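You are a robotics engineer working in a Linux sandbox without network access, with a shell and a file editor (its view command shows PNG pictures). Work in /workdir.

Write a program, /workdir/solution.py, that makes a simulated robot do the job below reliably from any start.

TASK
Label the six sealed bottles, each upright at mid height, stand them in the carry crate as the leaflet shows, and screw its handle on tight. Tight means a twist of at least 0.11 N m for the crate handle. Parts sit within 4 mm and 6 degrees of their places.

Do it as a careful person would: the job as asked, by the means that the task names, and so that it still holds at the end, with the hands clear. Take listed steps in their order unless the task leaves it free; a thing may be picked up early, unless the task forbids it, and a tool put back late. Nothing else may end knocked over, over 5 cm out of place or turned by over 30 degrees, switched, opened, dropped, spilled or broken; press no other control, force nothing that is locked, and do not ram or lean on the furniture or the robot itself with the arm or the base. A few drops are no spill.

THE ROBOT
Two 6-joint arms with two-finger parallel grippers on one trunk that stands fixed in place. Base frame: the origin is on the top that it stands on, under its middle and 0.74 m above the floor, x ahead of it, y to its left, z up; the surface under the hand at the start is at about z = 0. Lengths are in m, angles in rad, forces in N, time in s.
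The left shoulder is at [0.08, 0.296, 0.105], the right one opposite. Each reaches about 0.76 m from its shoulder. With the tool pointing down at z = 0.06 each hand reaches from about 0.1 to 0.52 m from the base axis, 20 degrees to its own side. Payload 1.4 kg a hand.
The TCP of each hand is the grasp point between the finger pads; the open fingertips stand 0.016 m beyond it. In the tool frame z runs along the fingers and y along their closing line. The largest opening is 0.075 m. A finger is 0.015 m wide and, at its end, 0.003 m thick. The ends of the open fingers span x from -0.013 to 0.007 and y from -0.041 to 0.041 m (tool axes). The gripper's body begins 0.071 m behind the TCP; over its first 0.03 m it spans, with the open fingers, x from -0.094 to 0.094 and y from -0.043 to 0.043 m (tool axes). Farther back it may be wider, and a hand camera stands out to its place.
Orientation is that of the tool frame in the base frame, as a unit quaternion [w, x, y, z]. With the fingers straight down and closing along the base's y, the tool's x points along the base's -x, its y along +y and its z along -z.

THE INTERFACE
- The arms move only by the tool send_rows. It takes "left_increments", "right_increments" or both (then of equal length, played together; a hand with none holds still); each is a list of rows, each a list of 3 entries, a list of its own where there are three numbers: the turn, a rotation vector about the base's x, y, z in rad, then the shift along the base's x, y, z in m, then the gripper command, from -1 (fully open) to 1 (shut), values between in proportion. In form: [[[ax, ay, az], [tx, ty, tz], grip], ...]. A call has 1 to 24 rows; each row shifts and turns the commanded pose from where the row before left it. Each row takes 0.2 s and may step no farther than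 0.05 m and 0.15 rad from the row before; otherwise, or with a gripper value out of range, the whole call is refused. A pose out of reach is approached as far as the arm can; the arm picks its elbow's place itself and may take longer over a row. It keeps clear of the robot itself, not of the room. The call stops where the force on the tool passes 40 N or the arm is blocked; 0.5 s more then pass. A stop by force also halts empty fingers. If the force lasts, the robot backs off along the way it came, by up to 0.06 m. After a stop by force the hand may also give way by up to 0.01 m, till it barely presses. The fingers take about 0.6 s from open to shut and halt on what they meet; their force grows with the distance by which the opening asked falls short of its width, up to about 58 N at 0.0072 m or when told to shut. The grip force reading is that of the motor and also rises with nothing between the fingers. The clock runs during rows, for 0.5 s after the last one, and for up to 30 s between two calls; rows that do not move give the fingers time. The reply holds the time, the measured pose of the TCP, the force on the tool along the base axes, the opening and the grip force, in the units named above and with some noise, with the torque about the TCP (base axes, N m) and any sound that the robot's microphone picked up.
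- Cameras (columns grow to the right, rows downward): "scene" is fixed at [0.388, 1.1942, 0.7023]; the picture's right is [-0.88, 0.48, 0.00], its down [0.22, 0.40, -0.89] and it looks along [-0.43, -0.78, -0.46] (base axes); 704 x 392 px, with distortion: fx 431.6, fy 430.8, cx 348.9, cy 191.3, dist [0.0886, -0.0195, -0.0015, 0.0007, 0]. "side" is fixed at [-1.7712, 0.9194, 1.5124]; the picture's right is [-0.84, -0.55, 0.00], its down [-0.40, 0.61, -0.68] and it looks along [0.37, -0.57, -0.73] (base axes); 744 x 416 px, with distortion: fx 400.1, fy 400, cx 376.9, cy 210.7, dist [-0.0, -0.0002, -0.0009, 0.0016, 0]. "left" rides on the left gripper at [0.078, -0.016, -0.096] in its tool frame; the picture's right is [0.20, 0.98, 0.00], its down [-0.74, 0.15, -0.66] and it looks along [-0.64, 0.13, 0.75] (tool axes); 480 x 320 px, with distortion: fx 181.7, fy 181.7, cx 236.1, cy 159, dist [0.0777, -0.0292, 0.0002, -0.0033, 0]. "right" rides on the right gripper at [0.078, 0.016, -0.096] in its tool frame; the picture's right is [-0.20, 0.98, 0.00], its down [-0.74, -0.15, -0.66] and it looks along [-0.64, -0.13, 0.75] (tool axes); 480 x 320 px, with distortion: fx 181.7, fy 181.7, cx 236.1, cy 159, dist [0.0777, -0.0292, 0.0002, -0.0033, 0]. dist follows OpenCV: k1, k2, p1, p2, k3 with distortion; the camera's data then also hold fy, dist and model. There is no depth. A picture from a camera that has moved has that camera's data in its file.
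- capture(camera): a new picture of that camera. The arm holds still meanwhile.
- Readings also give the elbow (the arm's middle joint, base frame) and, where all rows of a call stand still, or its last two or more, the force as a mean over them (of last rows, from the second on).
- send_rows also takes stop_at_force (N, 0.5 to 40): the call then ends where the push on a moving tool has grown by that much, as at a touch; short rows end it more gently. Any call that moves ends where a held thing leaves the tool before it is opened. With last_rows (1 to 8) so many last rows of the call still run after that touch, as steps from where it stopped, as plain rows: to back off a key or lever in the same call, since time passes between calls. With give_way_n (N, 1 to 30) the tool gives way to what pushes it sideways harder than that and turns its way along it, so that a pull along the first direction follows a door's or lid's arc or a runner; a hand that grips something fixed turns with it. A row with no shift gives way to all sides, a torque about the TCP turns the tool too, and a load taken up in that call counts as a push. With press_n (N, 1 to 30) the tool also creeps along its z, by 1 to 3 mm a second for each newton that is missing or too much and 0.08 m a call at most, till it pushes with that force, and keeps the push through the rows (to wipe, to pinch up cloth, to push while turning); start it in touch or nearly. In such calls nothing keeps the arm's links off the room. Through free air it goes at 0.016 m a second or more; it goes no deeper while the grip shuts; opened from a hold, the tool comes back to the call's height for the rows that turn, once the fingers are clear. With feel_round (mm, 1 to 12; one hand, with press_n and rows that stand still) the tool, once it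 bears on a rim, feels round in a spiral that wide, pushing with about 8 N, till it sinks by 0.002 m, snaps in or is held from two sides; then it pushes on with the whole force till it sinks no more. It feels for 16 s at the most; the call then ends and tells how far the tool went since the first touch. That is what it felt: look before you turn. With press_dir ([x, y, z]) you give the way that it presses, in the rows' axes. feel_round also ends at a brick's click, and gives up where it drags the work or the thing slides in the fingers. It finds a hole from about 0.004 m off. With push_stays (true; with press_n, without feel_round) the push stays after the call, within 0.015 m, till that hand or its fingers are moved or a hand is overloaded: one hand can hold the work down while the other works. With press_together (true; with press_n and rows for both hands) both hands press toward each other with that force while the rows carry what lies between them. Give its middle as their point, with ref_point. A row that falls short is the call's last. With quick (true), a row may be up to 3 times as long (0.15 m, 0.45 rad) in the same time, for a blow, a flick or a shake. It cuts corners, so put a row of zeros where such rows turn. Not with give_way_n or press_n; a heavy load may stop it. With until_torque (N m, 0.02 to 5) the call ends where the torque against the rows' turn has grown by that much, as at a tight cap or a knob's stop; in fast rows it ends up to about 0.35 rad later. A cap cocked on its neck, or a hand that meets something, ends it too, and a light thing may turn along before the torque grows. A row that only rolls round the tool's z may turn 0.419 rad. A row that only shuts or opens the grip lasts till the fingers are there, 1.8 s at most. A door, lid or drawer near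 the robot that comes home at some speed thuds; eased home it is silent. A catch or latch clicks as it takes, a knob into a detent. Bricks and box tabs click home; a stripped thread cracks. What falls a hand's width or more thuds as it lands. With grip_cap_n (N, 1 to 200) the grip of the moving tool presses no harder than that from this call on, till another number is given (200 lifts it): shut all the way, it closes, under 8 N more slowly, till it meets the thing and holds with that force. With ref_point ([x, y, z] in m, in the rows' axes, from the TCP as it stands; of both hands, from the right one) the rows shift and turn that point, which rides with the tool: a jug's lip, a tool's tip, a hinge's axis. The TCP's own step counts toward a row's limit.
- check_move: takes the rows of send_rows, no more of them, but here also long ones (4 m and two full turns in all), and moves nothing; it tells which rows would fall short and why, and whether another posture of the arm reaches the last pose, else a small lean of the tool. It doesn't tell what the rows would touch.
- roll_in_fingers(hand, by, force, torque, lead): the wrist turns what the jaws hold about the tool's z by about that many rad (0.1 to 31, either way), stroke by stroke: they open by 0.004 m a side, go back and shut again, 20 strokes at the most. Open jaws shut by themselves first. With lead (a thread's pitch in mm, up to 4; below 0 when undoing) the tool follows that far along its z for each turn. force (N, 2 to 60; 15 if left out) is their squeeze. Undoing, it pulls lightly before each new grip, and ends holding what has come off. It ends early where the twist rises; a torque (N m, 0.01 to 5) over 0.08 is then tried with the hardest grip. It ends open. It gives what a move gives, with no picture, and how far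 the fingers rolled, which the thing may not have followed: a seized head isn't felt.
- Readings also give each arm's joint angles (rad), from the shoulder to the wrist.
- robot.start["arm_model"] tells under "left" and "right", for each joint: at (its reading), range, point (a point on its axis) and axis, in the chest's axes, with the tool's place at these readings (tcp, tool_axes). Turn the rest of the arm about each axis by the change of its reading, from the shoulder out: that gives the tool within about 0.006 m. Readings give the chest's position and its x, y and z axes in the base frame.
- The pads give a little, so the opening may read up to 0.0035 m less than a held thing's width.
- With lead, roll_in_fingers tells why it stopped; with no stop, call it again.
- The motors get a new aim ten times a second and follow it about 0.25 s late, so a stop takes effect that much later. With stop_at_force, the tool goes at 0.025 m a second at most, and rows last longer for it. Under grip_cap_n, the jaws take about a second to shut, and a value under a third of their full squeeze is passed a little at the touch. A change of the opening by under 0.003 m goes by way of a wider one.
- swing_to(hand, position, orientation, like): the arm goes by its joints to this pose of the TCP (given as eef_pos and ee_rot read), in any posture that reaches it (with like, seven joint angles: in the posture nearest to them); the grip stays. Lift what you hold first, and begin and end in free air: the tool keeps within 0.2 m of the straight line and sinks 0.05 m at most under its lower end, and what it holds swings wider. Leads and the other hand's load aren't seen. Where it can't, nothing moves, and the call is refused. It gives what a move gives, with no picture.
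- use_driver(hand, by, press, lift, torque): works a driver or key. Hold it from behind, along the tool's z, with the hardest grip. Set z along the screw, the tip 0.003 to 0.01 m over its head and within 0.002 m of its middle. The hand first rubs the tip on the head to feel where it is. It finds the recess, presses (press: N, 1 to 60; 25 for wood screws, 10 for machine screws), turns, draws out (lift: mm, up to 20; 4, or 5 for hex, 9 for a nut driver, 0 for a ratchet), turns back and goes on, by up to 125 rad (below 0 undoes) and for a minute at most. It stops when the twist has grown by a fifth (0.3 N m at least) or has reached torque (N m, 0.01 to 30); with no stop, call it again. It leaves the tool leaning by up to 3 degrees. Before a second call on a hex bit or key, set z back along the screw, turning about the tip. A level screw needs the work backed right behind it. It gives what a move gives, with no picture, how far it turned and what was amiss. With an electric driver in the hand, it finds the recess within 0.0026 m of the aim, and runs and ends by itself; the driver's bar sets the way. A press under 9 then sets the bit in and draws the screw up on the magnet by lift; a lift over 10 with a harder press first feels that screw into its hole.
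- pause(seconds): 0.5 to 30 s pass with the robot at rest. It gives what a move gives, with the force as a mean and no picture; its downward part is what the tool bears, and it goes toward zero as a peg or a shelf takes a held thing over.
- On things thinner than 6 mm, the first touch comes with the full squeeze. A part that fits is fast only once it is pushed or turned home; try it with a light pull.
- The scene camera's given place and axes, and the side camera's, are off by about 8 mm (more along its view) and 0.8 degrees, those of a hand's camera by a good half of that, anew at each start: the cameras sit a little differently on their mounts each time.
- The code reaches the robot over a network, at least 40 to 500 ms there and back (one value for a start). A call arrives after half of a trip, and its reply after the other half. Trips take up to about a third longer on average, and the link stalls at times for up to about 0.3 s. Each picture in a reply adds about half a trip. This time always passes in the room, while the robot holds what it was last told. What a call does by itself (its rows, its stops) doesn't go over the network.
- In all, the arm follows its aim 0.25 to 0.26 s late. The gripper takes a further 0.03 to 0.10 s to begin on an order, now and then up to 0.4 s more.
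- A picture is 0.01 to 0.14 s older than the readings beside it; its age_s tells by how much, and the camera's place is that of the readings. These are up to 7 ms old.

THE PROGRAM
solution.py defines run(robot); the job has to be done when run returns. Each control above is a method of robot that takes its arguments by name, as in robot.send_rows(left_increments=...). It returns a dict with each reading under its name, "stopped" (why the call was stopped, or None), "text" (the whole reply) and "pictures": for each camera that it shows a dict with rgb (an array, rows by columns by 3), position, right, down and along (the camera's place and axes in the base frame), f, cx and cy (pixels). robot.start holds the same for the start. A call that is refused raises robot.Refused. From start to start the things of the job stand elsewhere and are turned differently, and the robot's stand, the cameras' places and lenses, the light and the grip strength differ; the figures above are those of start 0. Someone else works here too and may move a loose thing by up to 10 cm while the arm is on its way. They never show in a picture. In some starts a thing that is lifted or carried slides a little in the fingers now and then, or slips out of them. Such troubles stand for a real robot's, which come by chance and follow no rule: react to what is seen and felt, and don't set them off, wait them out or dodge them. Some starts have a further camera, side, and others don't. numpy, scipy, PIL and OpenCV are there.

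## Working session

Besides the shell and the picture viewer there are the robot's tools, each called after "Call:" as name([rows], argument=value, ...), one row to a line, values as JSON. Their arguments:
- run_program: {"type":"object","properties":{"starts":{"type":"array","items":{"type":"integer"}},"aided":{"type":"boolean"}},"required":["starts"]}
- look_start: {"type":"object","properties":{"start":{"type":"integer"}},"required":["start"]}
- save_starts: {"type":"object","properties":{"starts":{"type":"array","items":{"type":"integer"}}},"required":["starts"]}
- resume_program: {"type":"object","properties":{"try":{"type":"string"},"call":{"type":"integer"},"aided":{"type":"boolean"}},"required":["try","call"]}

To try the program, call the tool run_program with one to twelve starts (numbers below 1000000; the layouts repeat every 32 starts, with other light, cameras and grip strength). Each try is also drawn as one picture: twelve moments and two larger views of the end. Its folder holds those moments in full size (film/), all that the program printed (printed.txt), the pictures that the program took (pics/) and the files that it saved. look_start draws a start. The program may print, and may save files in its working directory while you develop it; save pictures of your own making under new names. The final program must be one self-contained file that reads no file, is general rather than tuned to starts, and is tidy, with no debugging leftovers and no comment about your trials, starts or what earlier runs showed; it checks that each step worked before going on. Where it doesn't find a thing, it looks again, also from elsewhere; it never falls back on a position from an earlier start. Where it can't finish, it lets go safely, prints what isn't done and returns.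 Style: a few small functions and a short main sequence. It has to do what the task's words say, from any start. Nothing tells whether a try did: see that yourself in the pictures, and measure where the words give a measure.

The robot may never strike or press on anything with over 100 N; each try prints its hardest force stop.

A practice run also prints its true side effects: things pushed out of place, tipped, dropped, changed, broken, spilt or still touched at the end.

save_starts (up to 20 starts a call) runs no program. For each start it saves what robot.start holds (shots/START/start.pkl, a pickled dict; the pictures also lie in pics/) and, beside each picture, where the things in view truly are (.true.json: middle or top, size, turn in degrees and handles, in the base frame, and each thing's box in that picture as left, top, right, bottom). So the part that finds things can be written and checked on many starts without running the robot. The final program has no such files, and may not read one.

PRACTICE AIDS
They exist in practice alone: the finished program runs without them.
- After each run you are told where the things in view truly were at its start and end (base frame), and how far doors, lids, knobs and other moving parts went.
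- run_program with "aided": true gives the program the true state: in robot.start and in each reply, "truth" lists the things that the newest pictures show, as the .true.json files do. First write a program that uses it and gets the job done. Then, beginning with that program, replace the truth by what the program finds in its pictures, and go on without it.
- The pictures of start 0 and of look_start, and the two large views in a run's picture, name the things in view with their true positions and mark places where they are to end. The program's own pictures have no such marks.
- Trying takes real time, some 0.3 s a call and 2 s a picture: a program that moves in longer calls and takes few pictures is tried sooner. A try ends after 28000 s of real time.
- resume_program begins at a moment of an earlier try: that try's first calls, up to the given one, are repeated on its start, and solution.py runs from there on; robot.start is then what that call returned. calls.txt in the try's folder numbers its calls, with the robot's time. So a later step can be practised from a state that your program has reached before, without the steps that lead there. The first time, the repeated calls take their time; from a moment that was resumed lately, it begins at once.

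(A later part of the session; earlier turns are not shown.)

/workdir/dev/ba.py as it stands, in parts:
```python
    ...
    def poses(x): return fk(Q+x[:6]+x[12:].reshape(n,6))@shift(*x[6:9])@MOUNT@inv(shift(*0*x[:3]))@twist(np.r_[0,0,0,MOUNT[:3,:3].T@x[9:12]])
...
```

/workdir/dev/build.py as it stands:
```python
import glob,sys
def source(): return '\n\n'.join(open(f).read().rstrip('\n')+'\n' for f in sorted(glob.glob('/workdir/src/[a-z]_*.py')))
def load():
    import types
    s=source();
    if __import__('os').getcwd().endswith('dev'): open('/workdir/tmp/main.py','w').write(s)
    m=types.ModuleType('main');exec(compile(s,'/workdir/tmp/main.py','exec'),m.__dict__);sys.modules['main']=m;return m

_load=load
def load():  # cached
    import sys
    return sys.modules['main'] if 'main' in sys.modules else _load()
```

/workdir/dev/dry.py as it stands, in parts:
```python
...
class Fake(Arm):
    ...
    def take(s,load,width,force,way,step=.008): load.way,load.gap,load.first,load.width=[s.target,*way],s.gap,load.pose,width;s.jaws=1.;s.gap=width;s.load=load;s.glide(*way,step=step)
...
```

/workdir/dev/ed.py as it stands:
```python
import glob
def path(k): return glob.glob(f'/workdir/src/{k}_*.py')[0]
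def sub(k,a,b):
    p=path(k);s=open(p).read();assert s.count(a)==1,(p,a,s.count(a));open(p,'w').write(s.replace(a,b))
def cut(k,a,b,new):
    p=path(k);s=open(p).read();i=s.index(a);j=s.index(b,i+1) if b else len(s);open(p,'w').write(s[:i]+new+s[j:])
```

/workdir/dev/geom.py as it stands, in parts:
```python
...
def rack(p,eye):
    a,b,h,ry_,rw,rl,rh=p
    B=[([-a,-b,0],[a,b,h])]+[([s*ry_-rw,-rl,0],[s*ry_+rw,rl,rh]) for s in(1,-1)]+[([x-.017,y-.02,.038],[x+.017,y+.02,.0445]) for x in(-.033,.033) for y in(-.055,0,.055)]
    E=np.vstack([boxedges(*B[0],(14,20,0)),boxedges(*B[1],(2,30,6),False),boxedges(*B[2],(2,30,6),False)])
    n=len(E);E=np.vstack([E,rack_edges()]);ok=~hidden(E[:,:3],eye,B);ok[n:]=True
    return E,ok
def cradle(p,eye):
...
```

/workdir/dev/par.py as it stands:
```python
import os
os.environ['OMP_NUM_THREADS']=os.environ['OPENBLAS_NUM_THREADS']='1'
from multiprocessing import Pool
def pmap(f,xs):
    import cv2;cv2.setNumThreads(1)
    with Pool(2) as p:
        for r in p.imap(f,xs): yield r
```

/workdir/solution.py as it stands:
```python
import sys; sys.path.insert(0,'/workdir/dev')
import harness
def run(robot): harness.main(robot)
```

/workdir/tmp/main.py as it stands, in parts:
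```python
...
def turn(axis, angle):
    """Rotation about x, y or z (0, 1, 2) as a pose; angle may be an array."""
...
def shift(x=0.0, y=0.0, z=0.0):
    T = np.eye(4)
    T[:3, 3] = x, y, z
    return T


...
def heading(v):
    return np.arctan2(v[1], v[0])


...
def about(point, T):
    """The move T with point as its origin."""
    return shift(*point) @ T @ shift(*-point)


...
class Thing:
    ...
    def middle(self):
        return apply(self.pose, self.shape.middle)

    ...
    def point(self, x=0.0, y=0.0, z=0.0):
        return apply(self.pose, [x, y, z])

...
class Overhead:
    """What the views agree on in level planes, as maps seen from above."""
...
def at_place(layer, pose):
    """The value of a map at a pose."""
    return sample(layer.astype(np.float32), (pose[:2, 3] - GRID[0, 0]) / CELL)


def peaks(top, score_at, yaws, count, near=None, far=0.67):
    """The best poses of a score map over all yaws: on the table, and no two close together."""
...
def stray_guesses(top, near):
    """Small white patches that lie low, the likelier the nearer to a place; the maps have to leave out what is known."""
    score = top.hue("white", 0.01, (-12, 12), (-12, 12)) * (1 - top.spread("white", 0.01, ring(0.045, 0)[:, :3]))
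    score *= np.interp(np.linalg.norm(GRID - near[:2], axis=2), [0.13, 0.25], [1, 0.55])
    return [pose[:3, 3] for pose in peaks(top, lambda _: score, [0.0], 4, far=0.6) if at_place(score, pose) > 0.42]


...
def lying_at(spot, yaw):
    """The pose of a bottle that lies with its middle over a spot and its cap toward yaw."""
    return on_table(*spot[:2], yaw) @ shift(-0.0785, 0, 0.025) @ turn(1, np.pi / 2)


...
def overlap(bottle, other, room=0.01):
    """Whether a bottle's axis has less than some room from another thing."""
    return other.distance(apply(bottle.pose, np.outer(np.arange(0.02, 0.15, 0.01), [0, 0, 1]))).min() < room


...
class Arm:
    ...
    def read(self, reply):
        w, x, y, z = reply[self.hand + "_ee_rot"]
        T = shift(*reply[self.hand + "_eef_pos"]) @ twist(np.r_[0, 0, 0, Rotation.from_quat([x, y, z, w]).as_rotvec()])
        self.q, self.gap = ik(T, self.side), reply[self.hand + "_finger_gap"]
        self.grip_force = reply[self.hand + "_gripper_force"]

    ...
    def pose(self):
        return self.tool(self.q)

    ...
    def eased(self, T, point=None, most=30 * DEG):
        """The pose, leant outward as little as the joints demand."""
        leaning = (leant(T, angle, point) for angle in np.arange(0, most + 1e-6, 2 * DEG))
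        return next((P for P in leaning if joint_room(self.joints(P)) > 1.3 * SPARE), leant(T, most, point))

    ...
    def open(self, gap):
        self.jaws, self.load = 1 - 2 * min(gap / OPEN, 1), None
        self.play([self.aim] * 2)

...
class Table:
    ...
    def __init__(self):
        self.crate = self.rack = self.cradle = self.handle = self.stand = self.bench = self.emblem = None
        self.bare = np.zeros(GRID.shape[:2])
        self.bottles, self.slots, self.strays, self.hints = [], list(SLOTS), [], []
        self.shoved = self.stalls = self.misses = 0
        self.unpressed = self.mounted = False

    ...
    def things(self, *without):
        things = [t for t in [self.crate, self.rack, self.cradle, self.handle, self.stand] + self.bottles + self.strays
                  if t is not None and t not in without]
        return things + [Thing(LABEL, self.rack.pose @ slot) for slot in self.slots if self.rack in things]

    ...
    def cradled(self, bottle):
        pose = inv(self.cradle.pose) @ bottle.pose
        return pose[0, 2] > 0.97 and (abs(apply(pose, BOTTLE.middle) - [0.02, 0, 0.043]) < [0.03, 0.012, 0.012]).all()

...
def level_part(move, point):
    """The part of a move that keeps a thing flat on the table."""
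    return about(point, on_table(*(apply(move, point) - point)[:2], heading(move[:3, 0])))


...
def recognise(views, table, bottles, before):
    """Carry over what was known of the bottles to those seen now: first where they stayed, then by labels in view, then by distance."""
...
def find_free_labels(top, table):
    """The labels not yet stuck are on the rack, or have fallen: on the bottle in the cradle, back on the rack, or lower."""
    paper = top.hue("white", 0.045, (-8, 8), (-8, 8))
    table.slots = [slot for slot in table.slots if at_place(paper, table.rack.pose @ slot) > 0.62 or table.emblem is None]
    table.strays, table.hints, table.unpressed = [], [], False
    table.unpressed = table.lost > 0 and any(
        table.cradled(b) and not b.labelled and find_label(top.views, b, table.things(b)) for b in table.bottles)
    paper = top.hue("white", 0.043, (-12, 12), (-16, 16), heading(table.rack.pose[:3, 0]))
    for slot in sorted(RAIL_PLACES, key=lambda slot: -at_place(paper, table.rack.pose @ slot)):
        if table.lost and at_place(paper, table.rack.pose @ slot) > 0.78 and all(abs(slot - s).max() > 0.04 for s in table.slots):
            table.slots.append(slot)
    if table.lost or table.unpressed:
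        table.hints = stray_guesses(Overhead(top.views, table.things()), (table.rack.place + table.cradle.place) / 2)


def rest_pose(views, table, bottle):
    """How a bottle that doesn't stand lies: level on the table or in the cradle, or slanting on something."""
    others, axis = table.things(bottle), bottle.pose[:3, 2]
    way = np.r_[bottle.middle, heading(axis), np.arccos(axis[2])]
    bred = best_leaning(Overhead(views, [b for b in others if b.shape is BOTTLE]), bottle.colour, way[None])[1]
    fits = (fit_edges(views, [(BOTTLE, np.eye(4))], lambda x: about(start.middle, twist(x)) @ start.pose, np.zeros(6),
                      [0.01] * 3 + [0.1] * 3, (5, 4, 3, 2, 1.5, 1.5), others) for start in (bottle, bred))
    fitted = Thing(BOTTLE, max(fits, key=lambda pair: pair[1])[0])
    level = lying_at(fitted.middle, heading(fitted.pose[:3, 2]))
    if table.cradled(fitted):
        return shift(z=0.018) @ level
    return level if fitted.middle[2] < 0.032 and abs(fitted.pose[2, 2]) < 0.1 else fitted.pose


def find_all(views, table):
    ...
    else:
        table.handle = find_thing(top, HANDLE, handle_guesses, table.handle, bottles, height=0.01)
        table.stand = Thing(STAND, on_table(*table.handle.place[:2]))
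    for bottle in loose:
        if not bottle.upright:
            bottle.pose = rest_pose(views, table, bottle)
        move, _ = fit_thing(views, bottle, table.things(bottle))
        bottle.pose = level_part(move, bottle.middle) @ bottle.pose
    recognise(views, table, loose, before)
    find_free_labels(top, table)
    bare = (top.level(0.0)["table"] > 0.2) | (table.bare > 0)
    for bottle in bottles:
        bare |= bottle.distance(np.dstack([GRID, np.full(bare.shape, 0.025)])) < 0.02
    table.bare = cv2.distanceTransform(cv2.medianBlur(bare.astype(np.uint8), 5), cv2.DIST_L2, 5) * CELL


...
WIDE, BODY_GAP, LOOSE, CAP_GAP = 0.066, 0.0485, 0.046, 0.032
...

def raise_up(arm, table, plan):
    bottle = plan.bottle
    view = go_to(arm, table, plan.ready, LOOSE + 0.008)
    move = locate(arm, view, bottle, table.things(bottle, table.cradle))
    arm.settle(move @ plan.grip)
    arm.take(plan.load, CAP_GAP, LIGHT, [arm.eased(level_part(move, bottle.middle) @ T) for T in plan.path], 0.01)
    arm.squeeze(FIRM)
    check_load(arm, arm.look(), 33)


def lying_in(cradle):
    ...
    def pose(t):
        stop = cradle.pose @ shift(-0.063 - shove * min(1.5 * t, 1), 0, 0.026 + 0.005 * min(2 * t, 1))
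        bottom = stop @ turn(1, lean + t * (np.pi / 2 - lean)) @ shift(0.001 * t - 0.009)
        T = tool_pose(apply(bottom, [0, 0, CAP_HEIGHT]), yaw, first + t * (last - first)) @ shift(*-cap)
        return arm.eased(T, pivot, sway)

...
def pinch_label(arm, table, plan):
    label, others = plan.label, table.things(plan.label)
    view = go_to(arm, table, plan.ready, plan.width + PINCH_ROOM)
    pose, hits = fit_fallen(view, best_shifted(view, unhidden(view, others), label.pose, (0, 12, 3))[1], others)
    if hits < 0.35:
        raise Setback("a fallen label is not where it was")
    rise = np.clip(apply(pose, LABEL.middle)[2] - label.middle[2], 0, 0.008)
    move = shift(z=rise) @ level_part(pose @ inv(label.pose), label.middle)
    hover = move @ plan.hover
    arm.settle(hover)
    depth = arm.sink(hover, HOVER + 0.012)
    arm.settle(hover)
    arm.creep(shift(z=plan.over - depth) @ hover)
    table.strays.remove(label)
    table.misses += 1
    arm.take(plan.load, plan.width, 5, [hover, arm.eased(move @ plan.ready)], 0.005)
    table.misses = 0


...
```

```bash
cd /workdir/src; cat e_motion.py; grep -n "def stray_guesses" -A28 d_search.py
```

```text
# ---------------------------------------------------------------- planning

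ARM_BALLS = [np.array([[0, 0, z, 42] for z in (60, 120, 180, 250)]) * MM,
             np.array([[0, 0, 0, 45]] + [[-60, 0, z, 34] for z in (20, 70, 120, 170, 220)]) * MM,
             np.array([[0, 0, 0, 40], [-55, 0, 74, 40], [0, 0, 74, 37]]) * MM]
PALM_BALLS = np.array([[-44, 0, -100, 33], [-44, 0, -135, 33], [86, -17, -104, 18]]
                      + [[x, y, -78, 17] for x in (-80, -55, -30, -5) for y in (-32, 0, 32)]
                      + [[x, -12, -115, 11] for x in (0, 20, 40, 60)]) * MM
FINGER_BALLS = np.array([[4, 2, 14, 2], [-6, 2, 12, 2], [3, 3, 4, 3], [-11, 3, 2, 3], [2, 4, -9, 4], [-19, 4, -9, 4],
                         [0, 7, -24, 7], [-30, 6, -24, 6], [-2, 10, -40, 10], [-25, 10, -40, 10], [-48, 8, -42, 8],
                         [-4, 13, -56, 13], [-35, 13, -58, 13], [-75, 12, -60, 12]]) * MM
LOAD_BALLS = {BOTTLE: np.vstack([[[0, 0, z, 26] for z in (26, 45, 65, 85, 103)], np.c_[ring(19, 6, 8)[:, :3], [7] * 8]]) * MM,
              HANDLE: np.array([[0, 0, z, 8] for z in range(6, 140, 16)] + [[22, 0, 147, 10], [-22, 0, 147, 10]]) * MM,
              LABEL: np.array([[0, -16, -4, 6], [0, 16, -4, 6]]) * MM,
              CRADLE: np.array([[-66, y, 9, 6] for y in (-27, 0, 27)]) * MM}
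TRUNK = Thing(Shape([cylinder(54, (0, 45)), cylinder(40, (45, 110)), Solid((-160, 24), (-28, 28), (110, 900))]), np.eye(4))
PEDESTAL = Thing(Shape([cylinder(55, (0, 150)), slab(38, 102, (0, 6))]), shift(*BASE))
# The robot keeps its own hand out of this larger room round the pedestal.
GUARDED = Thing(Shape([cylinder(68, (0, 125)), slab(42, 106, (0, 51))]), shift(*BASE))
HAND = len(PALM_BALLS) + 2 * len(FINGER_BALLS)
SKYLINE = 0.18
HIGHWAY = ik(tool_pose(polar(0, 0.28, 0.34), 0, 42 * DEG))
SPARE = 0.06
AMPLE = 0.014


def hand_balls(gap, load=None):
    """Balls (x, y, z, radius in tool axes) that cover the hand and what it holds."""
    balls = [PALM_BALLS] + [(FINGER_BALLS + [0, gap / 2, 0, 0]) * [1, s, 1, 1] for s in SIGNS]
    if load is not None:
        balls.append(np.c_[apply(load.pose, LOAD_BALLS[load.shape][:, :3]), LOAD_BALLS[load.shape][:, 3]])
    return np.vstack(balls)


def clearances(arm, postures, balls, things):
    """Per posture, the room round arm and hand, and the hand's height over the table."""
    sets = ARM_BALLS + [balls]
    centres = [s[:, :3] @ np.swapaxes(T[:, :3, :3], 1, 2) + T[:, None, :3, 3]
               for s, T in zip(sets, arm.frames(postures))]
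    points, radii = np.concatenate(centres, 1), np.vstack(sets)[:, 3]
    hand, low, high = centres[-1], points.min((0, 1)) - 0.16, points.max((0, 1)) + 0.16
    room = [(t.distance(points) - radii).min(1) for t in [TRUNK] + things
            if t is TRUNK or ((low < t.place) & (t.place < high))[:2].all()]
    room.append((centres[2][..., 2] - ARM_BALLS[2][:, 3]).min(1) - 0.012)
    room.append((PEDESTAL.distance(hand) - balls[:, 3]).min(1))
    room.append((GUARDED.distance(hand[:, :HAND]) - balls[:HAND, 3]).min(1))
    room.append((np.linalg.norm(hand[:, :, None] - centres[0][:, None], axis=3) - balls[:, 3:] - 0.036).min((1, 2)))
    return np.min(room, 0), (hand[..., 2] - balls[:, 3]).min(1)


def between(a, b, step=0.04):
    return np.linspace(a, b, int(abs(b - a).max() / step) + 2)


def straight(A, B, step=0.01):
    """Poses along a straight move from A to B, without A."""
    move, swing = step_between(A, B)
    n = int(max(np.linalg.norm(move) / step, np.linalg.norm(swing) / (10 * step))) + 1
    return [about(A[:3, 3], twist(t * np.r_[move, swing])) @ A for t in np.arange(1, n + 1) / n]


def leant(T, angle, point=None):
    """A pose swung about a point, so that whatever hangs down moves away from the arm's base."""
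    point = T[:3, 3] if point is None else point
    return about(point, turn(2, bearing(point)) @ turn(1, -angle) @ turn(2, -bearing(point))) @ T


def room_for(arm, legs, things):
    """The least room round legs of (poses, opening, load); below zero if one is out of reach.

    Postures in which setbacks have come more than once count as cramped, so that other ways are tried.
    """
    if not all(arm.reaches(*poses) for poses, _, _ in legs):
        return -1.0
    postures = [np.array([arm.joints(T) for T in poses]) for poses, _, _ in legs]
    room = min(clearances(arm, q, hand_balls(gap, load), things)[0].min() for q, (_, gap, load) in zip(postures, legs))
    failures = sum(abs(np.vstack(postures) - q).max(1).min() < 0.08 for q in arm.failures)
    return min(room, 0.004 + 0.002 / failures) if failures > 1 else room


def swept(arm, legs):
    """The balls (x, y, z, radius) that cover arm and hand along legs."""
    return np.vstack([np.zeros((0, 4))] + [
        np.c_[apply(T, balls[:, :3]), balls[:, 3]] for poses, gap, load in legs
        for balls, link in zip(ARM_BALLS + [hand_balls(gap, load)], arm.frames([arm.joints(P) for P in poses])) for T in link])


def in_way(arm, legs, things, room=AMPLE):
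    """Those of some things that leave less than some room round legs, the worst first."""
    balls = swept(arm, legs)
    left = {thing: (thing.distance(balls[:, :3]) - balls[:, 3]).min() for thing in things}
    return sorted((thing for thing in things if left[thing] < room), key=left.get)


def choose(arm, plans, things, least=0.004):
    """The first plan with ample room, else the roomiest that has the least room, else None."""
    best = None
    for plan in plans:
        plan.room = min(room_for(arm, plan.legs, things), AMPLE)
        if plan.room > least:
            best, least = plan, plan.room
            if least == AMPLE:
                break
    return best


def way_up(arm, start, is_free):
    """Postures from start to the height at which the arm can swing round; a random tree finds the gaps."""
    rng, paths = np.random.default_rng(0), [[start]]
    for attempt in range(500):
        path = paths[-1]
        top = HIGHWAY - arm.offsets + [min(path[-1][0], 70 * DEG), 0, 0, 0, 0, 0]
        if is_free(path[-1], top):
            return path + [top]
        paths.sort(key=lambda path: arm.tool(path[-1])[2, 3])
        for _ in range(4):
            path = paths[int(len(paths) * rng.random() ** 0.5)] if attempt > 20 else [start]
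            T = shift(*rng.normal(0, 0.025, 2), rng.uniform(0, 0.05)) @ arm.tool(path[-1])
            T = about(T[:3, 3], turn(2, rng.normal(0, 0.15))) @ T
            vias = (arm.joints(leant(T, angle)) for angle in np.arange(rng.uniform(-0.1, 0.15), 0.4, 0.04))
            via = next((q for q in vias if joint_room(q) > SPARE), None)
            if via is not None and is_free(path[-1], via):
                paths.append(path + [via])
                break
    return None


def route(arm, goal, things):
    """Joint waypoints to a goal that keep clear, and high over the table where they can."""
    start, load = arm.aim, arm.load
    ends, balls = np.array([start, goal]), hand_balls(arm.gap, load)
    hangs = load is not None and load.shape is BOTTLE and load.pose[2, 2] < -0.4
    steepest = hangs and min(0.68, (arm.tool(ends) @ load.pose)[:, 2, 2].min() - 0.03)
    end_room = np.min(clearances(arm, ends, balls, things), 0)
    far = np.linalg.norm(step_between(*fk(ends))[0]) > (0.25 if load is not None and load.shape is LABEL else 0.12)

    def is_free(a, b, floor=0.0):
        postures = between(a, b)
        room, height = clearances(arm, postures, balls, things)
        wanted = np.minimum(margin, (end_room - 0.002 + 0.04 * abs(postures[:, None] - ends).max(2)).min(1))
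        upright = not hangs or (arm.tool(postures) @ load.pose)[:, 2, 2].min() > steepest
        return upright and (np.minimum(room, height) >= wanted).all() and height.min() > floor

    for margin in (0.022, 0.013, 0.006):
        if is_free(start, goal, SKYLINE * far):
            return [goal]
        out, back = way_up(arm, start, is_free), way_up(arm, goal, is_free)
        if out and back:
            path, short = out + back[::-1], [0]
            while short[-1] < len(path) - 1:
                here = short[-1]
                short.append(next(k for k in range(len(path) - 1, here, -1) if k == here + 1 or is_free(
                    path[here], path[k], SKYLINE * (here < len(out) <= k))))
            return [path[k] for k in short[1:]]
    raise Setback("no free way")


# --------------------------------------------------------------------- arm

OPEN = 0.075
SHIVER = np.array([12, 28, -30, 22, 18, 16]) * 0.001


class Arm:
    """One arm. Postures are joint readings; poses are true ones once offsets and base hold its errors."""

    def __init__(self, robot, hand):
        self.robot, self.hand, self.side = robot, hand, SIDE[hand]
        self.offsets, self.base, self.mount, self.gain, self.load = np.zeros(6), np.eye(4), MOUNT, 1.0, None
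        self.read(robot.start)
        self.aim, self.jaws, self.failures = self.q, 1 - 2 * min(self.gap, OPEN) / OPEN, []

    def read(self, reply):
        w, x, y, z = reply[self.hand + "_ee_rot"]
        T = shift(*reply[self.hand + "_eef_pos"]) @ twist(np.r_[0, 0, 0, Rotation.from_quat([x, y, z, w]).as_rotvec()])
        self.q, self.gap = ik(T, self.side), reply[self.hand + "_finger_gap"]
        self.grip_force = reply[self.hand + "_gripper_force"]

    def frames(self, postures):
        return [self.base @ T for T in link_frames(postures + self.offsets, self.side)]

    def tool(self, postures):
        return self.frames(postures)[-1]

    @property
    def pose(self):
        return self.tool(self.q)

    @property
    def target(self):
        return self.tool(self.aim)

    def joints(self, T):
        return ik(inv(self.base) @ T, self.side) - self.offsets

    def reaches(self, *poses):
        return all(joint_room(self.joints(T)) > SPARE for T in poses)

    def eased(self, T, point=None, most=30 * DEG):
        """The pose, leant outward as little as the joints demand."""
        leaning = (leant(T, angle, point) for angle in np.arange(0, most + 1e-6, 2 * DEG))
        return next((P for P in leaning if joint_room(self.joints(P)) > 1.3 * SPARE), leant(T, most, point))

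    def play(self, postures, **options):
        """Send one row per posture. Gives the reason if the robot stopped short."""
        postures = np.array(postures)
        if joint_room(postures).min() < min(0.005, joint_room(self.aim)):
            raise Setback("out of reach")
        for k in range(0, len(postures), 24):
            part = np.vstack([self.aim, postures[k:k + 24]])
            poses = fk(part, self.side)
            rows = [[swing.tolist(), move.tolist(), self.jaws] for move, swing in map(step_between, poses, poses[1:])]
            try:
                reply = self.robot.send_rows(**{self.hand + "_increments": rows}, **options)
            except self.robot.Refused as refusal:
                raise Setback(f"a move was refused: {refusal}")
            self.read(reply)
            self.aim = part[-1]
            if reply["stopped"] or "out of reach" in reply["text"]:
                self.aim = self.q
                return reply["stopped"] or "out of reach"
        return None

    def spaced(self, waypoints, step=0.04):
        """Postures along joint waypoints, close enough together for one row each."""
        postures, a = [], self.aim
        for b in waypoints:
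            poses = fk(np.linspace(a, b, 9), self.side)
            size = max(max(np.linalg.norm(move) / step, np.linalg.norm(swing) / min(0.135, 8 * step))
                       for move, swing in map(step_between, poses, poses[1:]))
            postures += list(np.linspace(a, b, int(8 * size) + 2)[1:])
            a = b
        return postures

    def follow(self, waypoints, step=0.04):
        stopped = self.play(self.spaced(waypoints, step))
        if stopped:
            raise Setback(stopped)

    def glide(self, *poses, step=0.02):
        """Move in straight lines through poses."""
        legs = zip((self.target,) + poses, poses)
        self.follow([self.joints(T) for A, B in legs for T in straight(A, B, step)], 1.3 * step)

    def creep(self, T):
        """Glide to a pose close by, then take up the lag that friction leaves."""
        self.glide(T, step=0.005)
        self.play([self.aim + np.clip(self.aim - self.q, -0.02, 0.02)] * 2)

    def travel(self, T, things):
        if joint_room(self.joints(T)) < 0.01:
            raise Setback("out of reach")
        self.follow(route(self, self.joints(T), things))

    def settle(self, T, within=0.0012, tries=3):
        """Come to rest exactly at a nearby pose; a dying shiver undoes the joints' friction.

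        The lag that is left is taken up for the next try, unless that has not helped: then the hand rests on something.
        """
        q, missed, lag = self.joints(T), np.inf, 0
        for _ in range(tries):
            lead = [self.joints(P) for P in straight(self.target, T, 0.015)]
            stopped = self.play(lead + [q + SHIVER * (1 - k / 10) * (-1) ** k for k in range(11)])
            miss = np.linalg.norm(step_between(self.pose, T)[0])
            if stopped or miss > 0.025:
                raise Setback(stopped or "something is in the way")
            if miss > max(0.004, 0.7 * missed):
                self.aim = self.aim + lag
                return
            missed, lag, self.aim = miss, lag + self.aim - self.q, self.q
            if miss < within and abs(self.q - q).max() < 0.01:
                return

    def sink(self, hover, depth):
        """Lower the tool gently from a pose. Tells how far it really got."""
        self.play([self.joints(shift(z=-t * depth) @ hover) + 0.15 * SHIVER * (-1) ** k
                   for k, t in enumerate(np.minimum(np.arange(1, 11) / 7, 1))] + [self.joints(shift(z=-depth) @ hover)])
        return hover[2, 3] - self.pose[2, 3]

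    def open(self, gap):
        self.jaws, self.load = 1 - 2 * min(gap / OPEN, 1), None
        self.play([self.aim] * 2)

    def squeeze(self, force):
        self.jaws = 1.0
        self.play([self.aim], grip_cap_n=force)

    def take(self, load, width, force, way, step=0.008):
        """Shut the fingers, check that they hold something of that width, and lift it along a way."""
        load.way, load.gap, load.first = [self.target, *way], self.gap, load.pose
        self.squeeze(force)
        self.play([self.aim] * 3)
        if abs(self.gap - width) > 0.004:
            raise Setback("the grip missed")
        self.load, load.width = load, self.gap
        self.glide(*way, step=step)

    def look(self):
        view = View(self.robot.capture(camera=self.hand)["pictures"][self.hand], self.gap, self.gain)
        view.place(self.tool(view.q), self.mount)
        return view

    def rise(self, height):
        """Lift the hand straight up, leaning it outward as the arm's joints demand."""
        T = self.target
        frame = shift(*T[:3, 3]) @ turn(2, heading(T[:2, 3] - BASE * [1, self.side]))
        self.follow([self.joints(shift(z=t * (height - T[2, 3])) @ frame @ turn(1, -t * 32 * DEG) @ inv(frame) @ T)
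                     for t in np.arange(1, 7) / 6])
132:def stray_guesses(top, near):
133-    """Small white patches that lie low, the likelier the nearer to a place; the maps have to leave out what is known."""
134-    score = top.hue("white", 0.01, (-12, 12), (-12, 12)) * (1 - top.spread("white", 0.01, ring(0.045, 0)[:, :3]))
135-    score *= np.interp(np.linalg.norm(GRID - near[:2], axis=2), [0.13, 0.25], [1, 0.55])
136-    return [pose[:3, 3] for pose in peaks(top, lambda _: score, [0.0], 4, far=0.6) if at_place(score, pose) > 0.42]
137-
138-
139-def standing_guesses(top, colour):
140-    body = sum(top.filled(colour, z, (-8, 8), (-8, 8)) for z in (0.03, 0.06, 0.09)) / 3
141-    return peaks(top, lambda _: body * (0.1 + top.filled("dark", 0.148, (-8, 8), (-8, 8))), [0.0], 12)
142-
143-
144-def lying_at(spot, yaw):
145-    """The pose of a bottle that lies with its middle over a spot and its cap toward yaw."""
146-    return on_table(*spot[:2], yaw) @ shift(-0.0785, 0, 0.025) @ turn(1, np.pi / 2)
147-
148-
149-def lying_guesses(top, colour):
150-    found = peaks(top, lambda yaw: top.filled(colour, 0.03, (-68, 28), (-16, 16), yaw)
151-                  * top.filled("dark", 0.03, (60, 76), (-8, 8), yaw), FULL_TURN[::2], 4, far=0.55)
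152-    return [lying_at(pose[:3, 3], heading(pose[:3, 0])) for pose in found]
153-
154-
155-def bottle_evidence(views, masks, colour, poses):
156-    """For each pose, how well a bottle there accounts for the colours in the masks, from -1 to 1.
157-
158-    A cap's top may shine, so its side that faces the camera is looked at as well.
159-    """
160-    body = MM * np.array([[[0, y, z] for z in range(15, 106, 15) for y in (-17, 0, 17)]])
```

```bash
cd /workdir; grep -n "def overlap" -A8 src/*.py; grep -n "def peaks" -A22 src/d_search.py; grep -n "def at_place" -A4 src/*.py; nproc
```

```text
src/d_search.py:175:def overlap(bottle, other, room=0.01):
src/d_search.py-176-    """Whether a bottle's axis has less than some room from another thing."""
src/d_search.py-177-    return other.distance(apply(bottle.pose, np.outer(np.arange(0.02, 0.15, 0.01), [0, 0, 1]))).min() < room
src/d_search.py-178-
src/d_search.py-179-
src/d_search.py-180-def best_nearby(top, bottle):
src/d_search.py-181-    """The bottle moved to where the colours speak for it most, and how much they do."""
src/d_search.py-182-    lying = not bottle.upright
src/d_search.py-183-    moves = (np.array(list(np.ndindex(5, 5, 3 if lying else 1))) - [2, 2, lying]) * [0.004, 0.004, 0.08]
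90:def peaks(top, score_at, yaws, count, near=None, far=0.67):
91-    """The best poses of a score map over all yaws: on the table, and no two close together."""
92-    maps = np.array([score_at(yaw) for yaw in yaws])
93-    best, found = maps.max(0) * np.minimum(top.hue("table", 0.006, (-100, 100), (-100, 100)), 0.15), []
94-    best *= np.linalg.norm(GRID - BASE, axis=2) < far
95-    if near is not None:
96-        best *= np.linalg.norm(GRID - near[:2], axis=2) < 0.16
97-    for _ in range(count):
98-        i, j = np.unravel_index(best.argmax(), best.shape)
99-        found.append(on_table(*GRID[i, j], yaws[maps[:, i, j].argmax()]))
100-        best[np.linalg.norm(GRID - GRID[i, j], axis=2) < 0.035] = -1
101-    return found
102-
103-
104-def crate_guesses(top, near=None):
105-    edges = CRATE.edges(ABOVE)
106-    return peaks(top, lambda yaw: top.outline(edges, 0.045, yaw) * (0.2 + top.hue("white", 0.03, (-80, 80), (-60, 60), yaw)),
107-                 HALF_TURN, 2, near)
108-
109-
110-def rack_guesses(top, near=None):
111-    edges = RACK.edges(ABOVE)
112-    edges = edges[(abs(edges[:, 0]) > 0.055) | (abs(edges[:, 1]) > 0.085)]
src/d_search.py:85:def at_place(layer, pose):
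src/d_search.py-86-    """The value of a map at a pose."""
src/d_search.py-87-    return sample(layer.astype(np.float32), (pose[:2, 3] - GRID[0, 0]) / CELL)
src/d_search.py-88-
src/d_search.py-89-
2
```

```bash
cd /workdir/dev; cat > /tmp/e1.py <<'EOF'
from ed import *
sub('f',"""self.crate = self.rack = self.cradle = self.handle = self.stand = self.bench = self.emblem = None
""","""self.crate = self.rack = self.cradle = self.handle = self.stand = None
        self.bench = self.emblem = self.felt_bottom = None
""")
sub('f',"""    level = lying_at(fitted.middle, heading(fitted.pose[:3, 2]))
    if table.cradled(fitted):
        return shift(z=0.018) @ level
    return level if fitted.middle[2] < 0.032 and abs(fitted.pose[2, 2]) < 0.1 else fitted.pose
""","""    if table.felt_bottom is not None and np.linalg.norm(fitted.point(z=CAP_HEIGHT) - table.felt_bottom) < 0.03:
        fitted.pose = fitted.pose @ about(BOTTLE.middle, turn(0, np.pi))
    level = lying_at(fitted.middle, heading(fitted.pose[:3, 2]))
    if table.cradled(fitted):
        return shift(z=0.018) @ level
    alone = fitted.middle[2] < 0.04 and not any(overlap(fitted, other, 0.035) for other in others)
    return level if alone or fitted.middle[2] < 0.032 and abs(fitted.pose[2, 2]) < 0.1 else fitted.pose
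""")
sub('g',"""    arm.take(plan.load, CAP_GAP, LIGHT, [arm.eased(level_part(move, bottle.middle) @ T) for T in plan.path], 0.01)
""","""    try:
        arm.take(plan.load, CAP_GAP, LIGHT, [arm.eased(level_part(move, bottle.middle) @ T) for T in plan.path], 0.01)
    finally:
        table.felt_bottom = bottle.point(z=CAP_HEIGHT) if arm.gap > BODY_GAP - 0.004 else None
""")
sub('g',"""def raise_up(arm, table, plan):
""","""def raise_up(arm, table, plan):
    \"\"\"If the fingers meet the body in place of the cap, the bottle's ends were mixed up; the next survey is told so.\"\"\"
""")
sub('i',"""    table.strays.remove(label)
    table.misses += 1
    arm.take(plan.load, plan.width, 5, [hover, arm.eased(move @ plan.ready)], 0.005)
""","""    table.misses += 1
    arm.take(plan.load, plan.width, 5, [hover, arm.eased(move @ plan.ready)], 0.005)
    table.strays.remove(label)
""")
sub('f',"""    table.strays, table.hints, table.unpressed = [], [], False
""","""    last_seen = [label.middle for label in table.strays]
    table.strays, table.hints, table.unpressed = [], [], False
""")
sub('f',"""        table.hints = stray_guesses(Overhead(top.views, table.things()), (table.rack.place + table.cradle.place) / 2)
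""","""        guesses = stray_guesses(Overhead(top.views, table.things()), (table.rack.place + table.cradle.place) / 2)
        table.hints = guesses + [spot for spot in last_seen if all(np.linalg.norm(spot - guess) > 0.03 for guess in guesses)]
""")
sub('d',"""    return [pose[:3, 3] for pose in peaks(top, lambda _: score, [0.0], 4, far=0.6) if at_place(score, pose) > 0.42]
""","""    poses = peaks(top, lambda _: score, [0.0], 4, far=0.6)
    return [pose[:3, 3] for pose in [pose for pose in poses if at_place(score, pose) > 0.42] or poses[:2]]
""")
EOF
PYTHONPATH=. python /tmp/e1.py; cat dry.py | head -80; (time python dry.py 2 31) 2>&1 | tail -20
```

```text
from par import *
from dv import *
import sys,traceback
LAY=pickle.load(open('../tmp/layouts.pkl','rb'))
def mktable(k):
    s,T=LAY[k];t=Table();t.crate=Thing(CRATE,tpose(named(T,'carry crate')[0]))
    c=named(T,'bottle cradle');t.cradle=Thing(CRADLE,tpose(c[0]))
    lb=named(T,'sticky label');t.rack=Thing(RACK,tpose(dict(centre=np.mean([l['centre'] for l in lb],0),yaw=lb[0]['yaw'])))
    t.handle=Thing(HANDLE,tpose(named(T,'crate handle')[0])@shift(z=.01));t.stand=Thing(STAND,on_table(*t.handle.place[:2]))
    rng=np.random.default_rng(k);cols=list(rng.permutation(['amber']*3+['green']*3))
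    for b,c in zip(named(T,'sealed bottle'),cols):
        if b['centre'][2]>.05: P=on_table(*b['centre'][:2])
        else: P=shift(*b['centre'])@turn(2,(b['yaw']+CAPDIR.get((k,round(b['centre'][0],2)),90))*DEG)@turn(1,np.pi/2)@shift(z=-.0785)
        t.bottles.append(Thing(BOTTLE,P,c))
    lf=[t.crate.place[0]+.21,t.crate.place[1]];ymax=max(b.middle[1] for b in t.bottles)+.04
    X,Y=GRID[...,0],GRID[...,1];bare=(X>-.04)&(X<.56)&(Y<max(ymax,.45))&(Y>t.rack.place[1]-.06)&~((X>lf[0]-.097)&(abs(Y-lf[1])<.21))
    t.bare=cv2.distanceTransform(bare.astype(np.uint8),cv2.DIST_L2,5)*CELL
    return t
CAPDIR={(31,.23):-90,(19,.25):-90}
class Fake(Arm):
    failures=[]
    def __init__(s,table):
        s.side=1;s.offsets=np.zeros(6);s.base=np.eye(4);s.mount=MOUNT;s.load=None;s.q=s.aim=ik(tool_pose(polar(0,.28,.34),0,42*DEG));s.gap=.075;s.jaws=-1;s.rows=0;s.table=table;s.moment=s.force=0;s.looks=0
    def play(s,postures,**o):
        P=np.array(postures)
        if joint_room(P).min()<.005: raise Setback('out of reach %s'%np.round(P[joint_room(P).argmin()],2))
        T=fk(np.vstack([s.aim,P]))
        for m,w in map(step_between,T,T[1:]): assert np.linalg.norm(m)<.05 and np.linalg.norm(w)<.15,'row too long'
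        s.q=s.aim=P[-1];s.rows+=len(P)
        if s.jaws<1: s.gap=(1-s.jaws)*OPEN/2
    def take(s,load,width,force,way,step=.008): load.way,load.gap,load.first,load.width=[s.target,*way],s.gap,load.pose,width;s.jaws=1.;s.gap=width;s.load=load;s.glide(*way,step=step)
    def look(s): s.looks+=1
M.locate=lambda *a,**k:np.eye(4)
M.check_load=lambda *a:np.eye(4);M.check_handle=lambda *a:True
Fake.grip_force=0;M.find_bar=lambda *a:None
def fsink(arm,hover,depth):
    arm.play([arm.joints(shift(z=-t*depth)@hover) for t in (.3,.6,1)]);return .016 if sys._getframe(1).f_code.co_name=='pinch_label' else {.024:.0145,.028:.012,.033:.025,.017:.0155,.013:-.001}[depth]
Fake.sink=fsink
M.emblems=lambda *a:[1];M.fit_fallen=lambda v,l:(l.pose,1)
def rl(view,near,emblem):
    r=STRAY['rng'];STRAY['n']+=1;return fallen(near,r.uniform(-3,3),STRAY['n']>1 or os.environ['STRAY']=='down')
M.read_label=rl;STRAY={}
tb0=M.turn_bar
def ftb(arm,entry,angle):
    r=tb0(arm,entry,angle);arm.turned=getattr(arm,'turned',0)+angle-20*DEG;return arm.turned>6*np.pi
M.turn_bar=ftb
def fl(views,bottle,others,move=None):
    if not bottle.upright: bottle.pose=bottle.pose@turn(2,np.arctan2(bottle.pose[2,1],bottle.pose[2,0]))
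    bottle.spin_known=True;return .075
M.find_label=fl
M.print=lambda *a:None
def one(k):
    t0=time.time();log=[]
    try:
        t=mktable(k);arm=Fake(t)
        for nm,c in(('pick_up','p'),('raise_up','r'),('lay_in_cradle','L'),('set_label','S'),('inspect_hint','i'),('shift_label','s'),('stand_down','d'),('put_in_crate','C'),('carry_level','K'),('mount_handle','H'),('tighten','t'),('pivot_handle','g')):
            f=ORIG.setdefault(nm,getattr(M,nm))
            setattr(M,nm,(lambda f,c:lambda *a,**kw:(log.append(c),f(*a,**kw))[1])(f,c))
        n=0
        if os.environ.get('H'):
            t.slots=[]
            for b,c in zip(t.bottles,CELLS): b.pose=t.crate.pose@c;b.labelled=True
        if FALL: topple(t,np.random.default_rng(k+100*FALL),log)
        if OFF: arm.offsets=np.random.default_rng(k+100*OFF).uniform(-1,1,6)*[.5,.5,2.5,2.5,3,4]*DEG;arm.base=base_error(arm.offsets)
        while M.tidying_step(arm,t) or M.labelling_step(arm,t) or (not os.environ.get('P1') and (M.crating_step(arm,t) or hasattr(M,'handle_step') and M.handle_step(arm,t))):
            n+=1
            if os.environ.get('STRAY') and not STRAY.get(k) and len(t.slots)==int(os.environ.get('LEFT',5)) and any(t.cradled(b) and not b.labelled for b in t.bottles) and not t.unpressed:
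                STRAY.update({k:1,'rng':np.random.default_rng(k),'n':0});t.slots.pop();t.strays=[fallen(t.cradle.point(.012,-.075) if t.cradle.place[0]>.22 else t.cradle.point(.125,-.02),0)]
            if os.environ.get('STRAY') and STRAY.get(k) and not t.strays and t.unpressed: break
            if FALL and all(b.upright or t.cradled(b) for b in t.bottles if b is t.fell): break
            if n>(30 if os.environ.get('STRAY') else 75): raise Setback('loop')
        r='ok'
    except Exception as e:
        tb=traceback.extract_tb(e.__traceback__);r=repr(e)+' @'+'>'.join(f.name for f in tb[1:] if f.name!='<lambda>')
        if not isinstance(e,Setback): r+=':%d'%tb[-1].lineno
    return '%2d shoved %.0f %s %s %.0fs'%(k,1000*t.shoved,''.join(log).replace('pLSrd','*').replace('pC','C').replace('pd'*5,'#').replace('g'*10,'G'),r,time.time()-t0)
def topple(t,rng,log):
    b=t.fell=min(t.bottles,key=lambda b:reach(b.middle));on=[t.cradle,t.cradle,t.crate,t.rack][rng.integers(4)];b.labelled=True;t.slots.pop()
    local=np.vstack([ring(r,z,12)[:,:3] for r,z in [(.025,z) for z in np.arange(0,.126,.0125)]+[(.016,.14),(.016,.157)]])
    for _ in range(500):
 2 shoved 0 ******CCCCCCHtttttttt ok 7s
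31 shoved 0 rdrd*****pd*CCCCCCHtttttttt ok 17s

real	0m17.912s
user	0m24.080s
sys	0m0.115s
```

```bash
cd /workdir/dev; cat > /tmp/e1.py <<'EOF'
from ed import *
sub('g',"""if arm.gap > BODY_GAP - 0.004 else None""","""if abs(arm.gap - BODY_GAP) < 0.004 else None""")
sub('f',"""    recognise(views, table, loose, before)
""","""    table.felt_bottom = None
    recognise(views, table, loose, before)
""")
EOF
PYTHONPATH=. python /tmp/e1.py; python -c "import build;open('../solution.py','w').write(build.source())"; cd ..; python -m pyflakes solution.py 2>&1 | head; python -c "import ast;ast.parse(open('solution.py').read())"; cp -r src src_bak_051; grep -n "print(" solution.py; grep -n "open(" solution.py | grep -v "arm.open\|def open"; cat dev/rs.sh; sed -n 1,60p dev/harness.py
```

```text
python3.13: No module named pyflakes
2591:        print(f"setback: {trouble}")
2605:    print("not done: " + ", ".join(f"{n} {what}" for what, n in missing.items() if n) if any(missing.values()) else "done")
#!/bin/bash
# rs.sh [try call [body]]
if [ -z "$1" ]; then A=""; else A=",harness.${3:-steps},('$1',$2)"; fi
printf "import sys; sys.path.insert(0,'/workdir/dev')\nimport harness\ndef run(robot): harness.main(robot$A)\n" > /workdir/solution.py
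cd /workdir/dev; python -c "import harness"
"""dev harness: logs skills against the truth, saves the state before each skill for resume_program"""
import sys,io,os,pickle,traceback,time,functools
import build,rec
M=build.load()
from main import *
np.set_printoptions(precision=1,suppress=True,linewidth=170)
SH=dict(BOTTLE=BOTTLE,LABEL=LABEL,RACK=RACK,CRADLE=CRADLE,CRATE=CRATE,HANDLE=HANDLE,STAND=STAND,**{f'S{k}':s for k,s in enumerate(SLOTS)})
NAME={BOTTLE:'sealed bottle',CRADLE:'bottle cradle',CRATE:'carry crate',HANDLE:'crate handle',RACK:'sticky label',LABEL:'sticky label',STAND:'handle stand'}
class P(pickle.Pickler):
    def persistent_id(s,o):
        if isinstance(o,rec.Rec): return 'robot'
        return next((k for k,v in SH.items() if v is o),None)
def dumps(o): f=io.BytesIO();P(f).dump(o);return f.getvalue()
def loads(b,robot=None):
    u=pickle.Unpickler(io.BytesIO(b));u.persistent_load=lambda k:robot if k=='robot' else SH[k];return u.load()
G=Plan(max_calls=1300,max_setbacks=9,setbacks=0,robot=None,base=0,states={},f=None,notes=[])
def n(): return G.base+len(G.robot.log)-1
def log(*a): print(*a,file=G.f,flush=True)
def nearest(name,p):
    T=[t for t in G.robot.truth or [] if t['name']==name]
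    return min(T,key=lambda t:np.linalg.norm(t['centre']-p)) if T else None
def err(thing):
    p=thing.middle
    t=nearest(NAME[thing.shape],p)
    if t is None or thing.shape is RACK: return ''
    return 'err %s z %.1f tilt %s yaw %.1f/%s'%(1000*(p-t['centre'])[:2],1000*t['centre'][2],t.get('tilt'),heading(thing.pose[:3,0])/DEG,t['yaw'])
def hook(name,after=None,before=None,obj=M):
    f=getattr(obj,name)
    @functools.wraps(f)
    def g(*a,**k):
        if G.robot is None: return f(*a,**k)
        if before: before(*a,**k)
        r=f(*a,**k)
        if after: after(r,*a,**k)
        return r
    setattr(obj,name,g)
def mark(name):
    def b(arm,table,*a,**k):
        G.arm,G.table=arm,table
        if name.endswith('_step'): G.states[n()]=dumps((arm,table))
        else: log(f'[{n()} t{G.robot.last["clock"]:.0f}] {name}',*(['r %.2f az %.0f'%(reach(x.middle),bearing(x.middle)/DEG) for x in a if isinstance(x,Thing)]))
    hook(name,before=b)
for nm in 'pivot_handle survey labelling_step crating_step handle_step pick_up raise_up carry_level stand_down lay_in_cradle take_label set_label press_label inspect_label pinch_label shift_label inspect_hint put_in_crate take_handle mount_handle tighten let_go put_back'.split():
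    if hasattr(M,nm): mark(nm)
def a_fit(r,views,thing,others,parts=None,*a,**k):
    move,hits=r[:2]
    moved=Thing(thing.shape,move@thing.pose)
    log(f'   {n()} fit {NAME[thing.shape].split()[-1]} views {len(views)} move',1000*(moved.middle-thing.middle),'rot',step_between(np.eye(4),move)[1]/DEG,'hits %.2f'%hits,err(moved))
    G.notes.append((n(),'fit',dumps((thing.shape,thing.pose,move,parts,[(o.shape,o.pose) for o in others],views[0].tool,views[0].pose))))
hook('fit_thing',a_fit)
hook('share',lambda r,views,hue,*a,**k: log('      share',hue,'%.2f'%r) if sys._getframe(2).f_code.co_name=='locate' else None)
def a_label(r,views,bottle,*a,**k):
    t=nearest('sticky label',bottle.point(.025,0,.075));b=nearest('sealed bottle',bottle.middle)
    s=''
    if r is None or len(views)>2: return
    if t and b:
        d=np.array(t['centre'])-b['centre'];s='true height %.1f spin err %.1f'%(78.5+1000*d@bottle.pose[:3,2],np.arctan2(d@bottle.pose[:3,1],d@bottle.pose[:3,0])/DEG)+' radial %.1f'%(1000*np.hypot(d@bottle.pose[:3,1],d@bottle.pose[:3,0]))
    log(f'   {n()} label',r and round(1000*r,1),s)
hook('find_label',a_label)
hook('take',lambda r,arm,*a,**k:log(f'   {n()} gap %.1f > %.1f'%(1000*arm.load.width,1000*arm.gap)),obj=Arm)
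```

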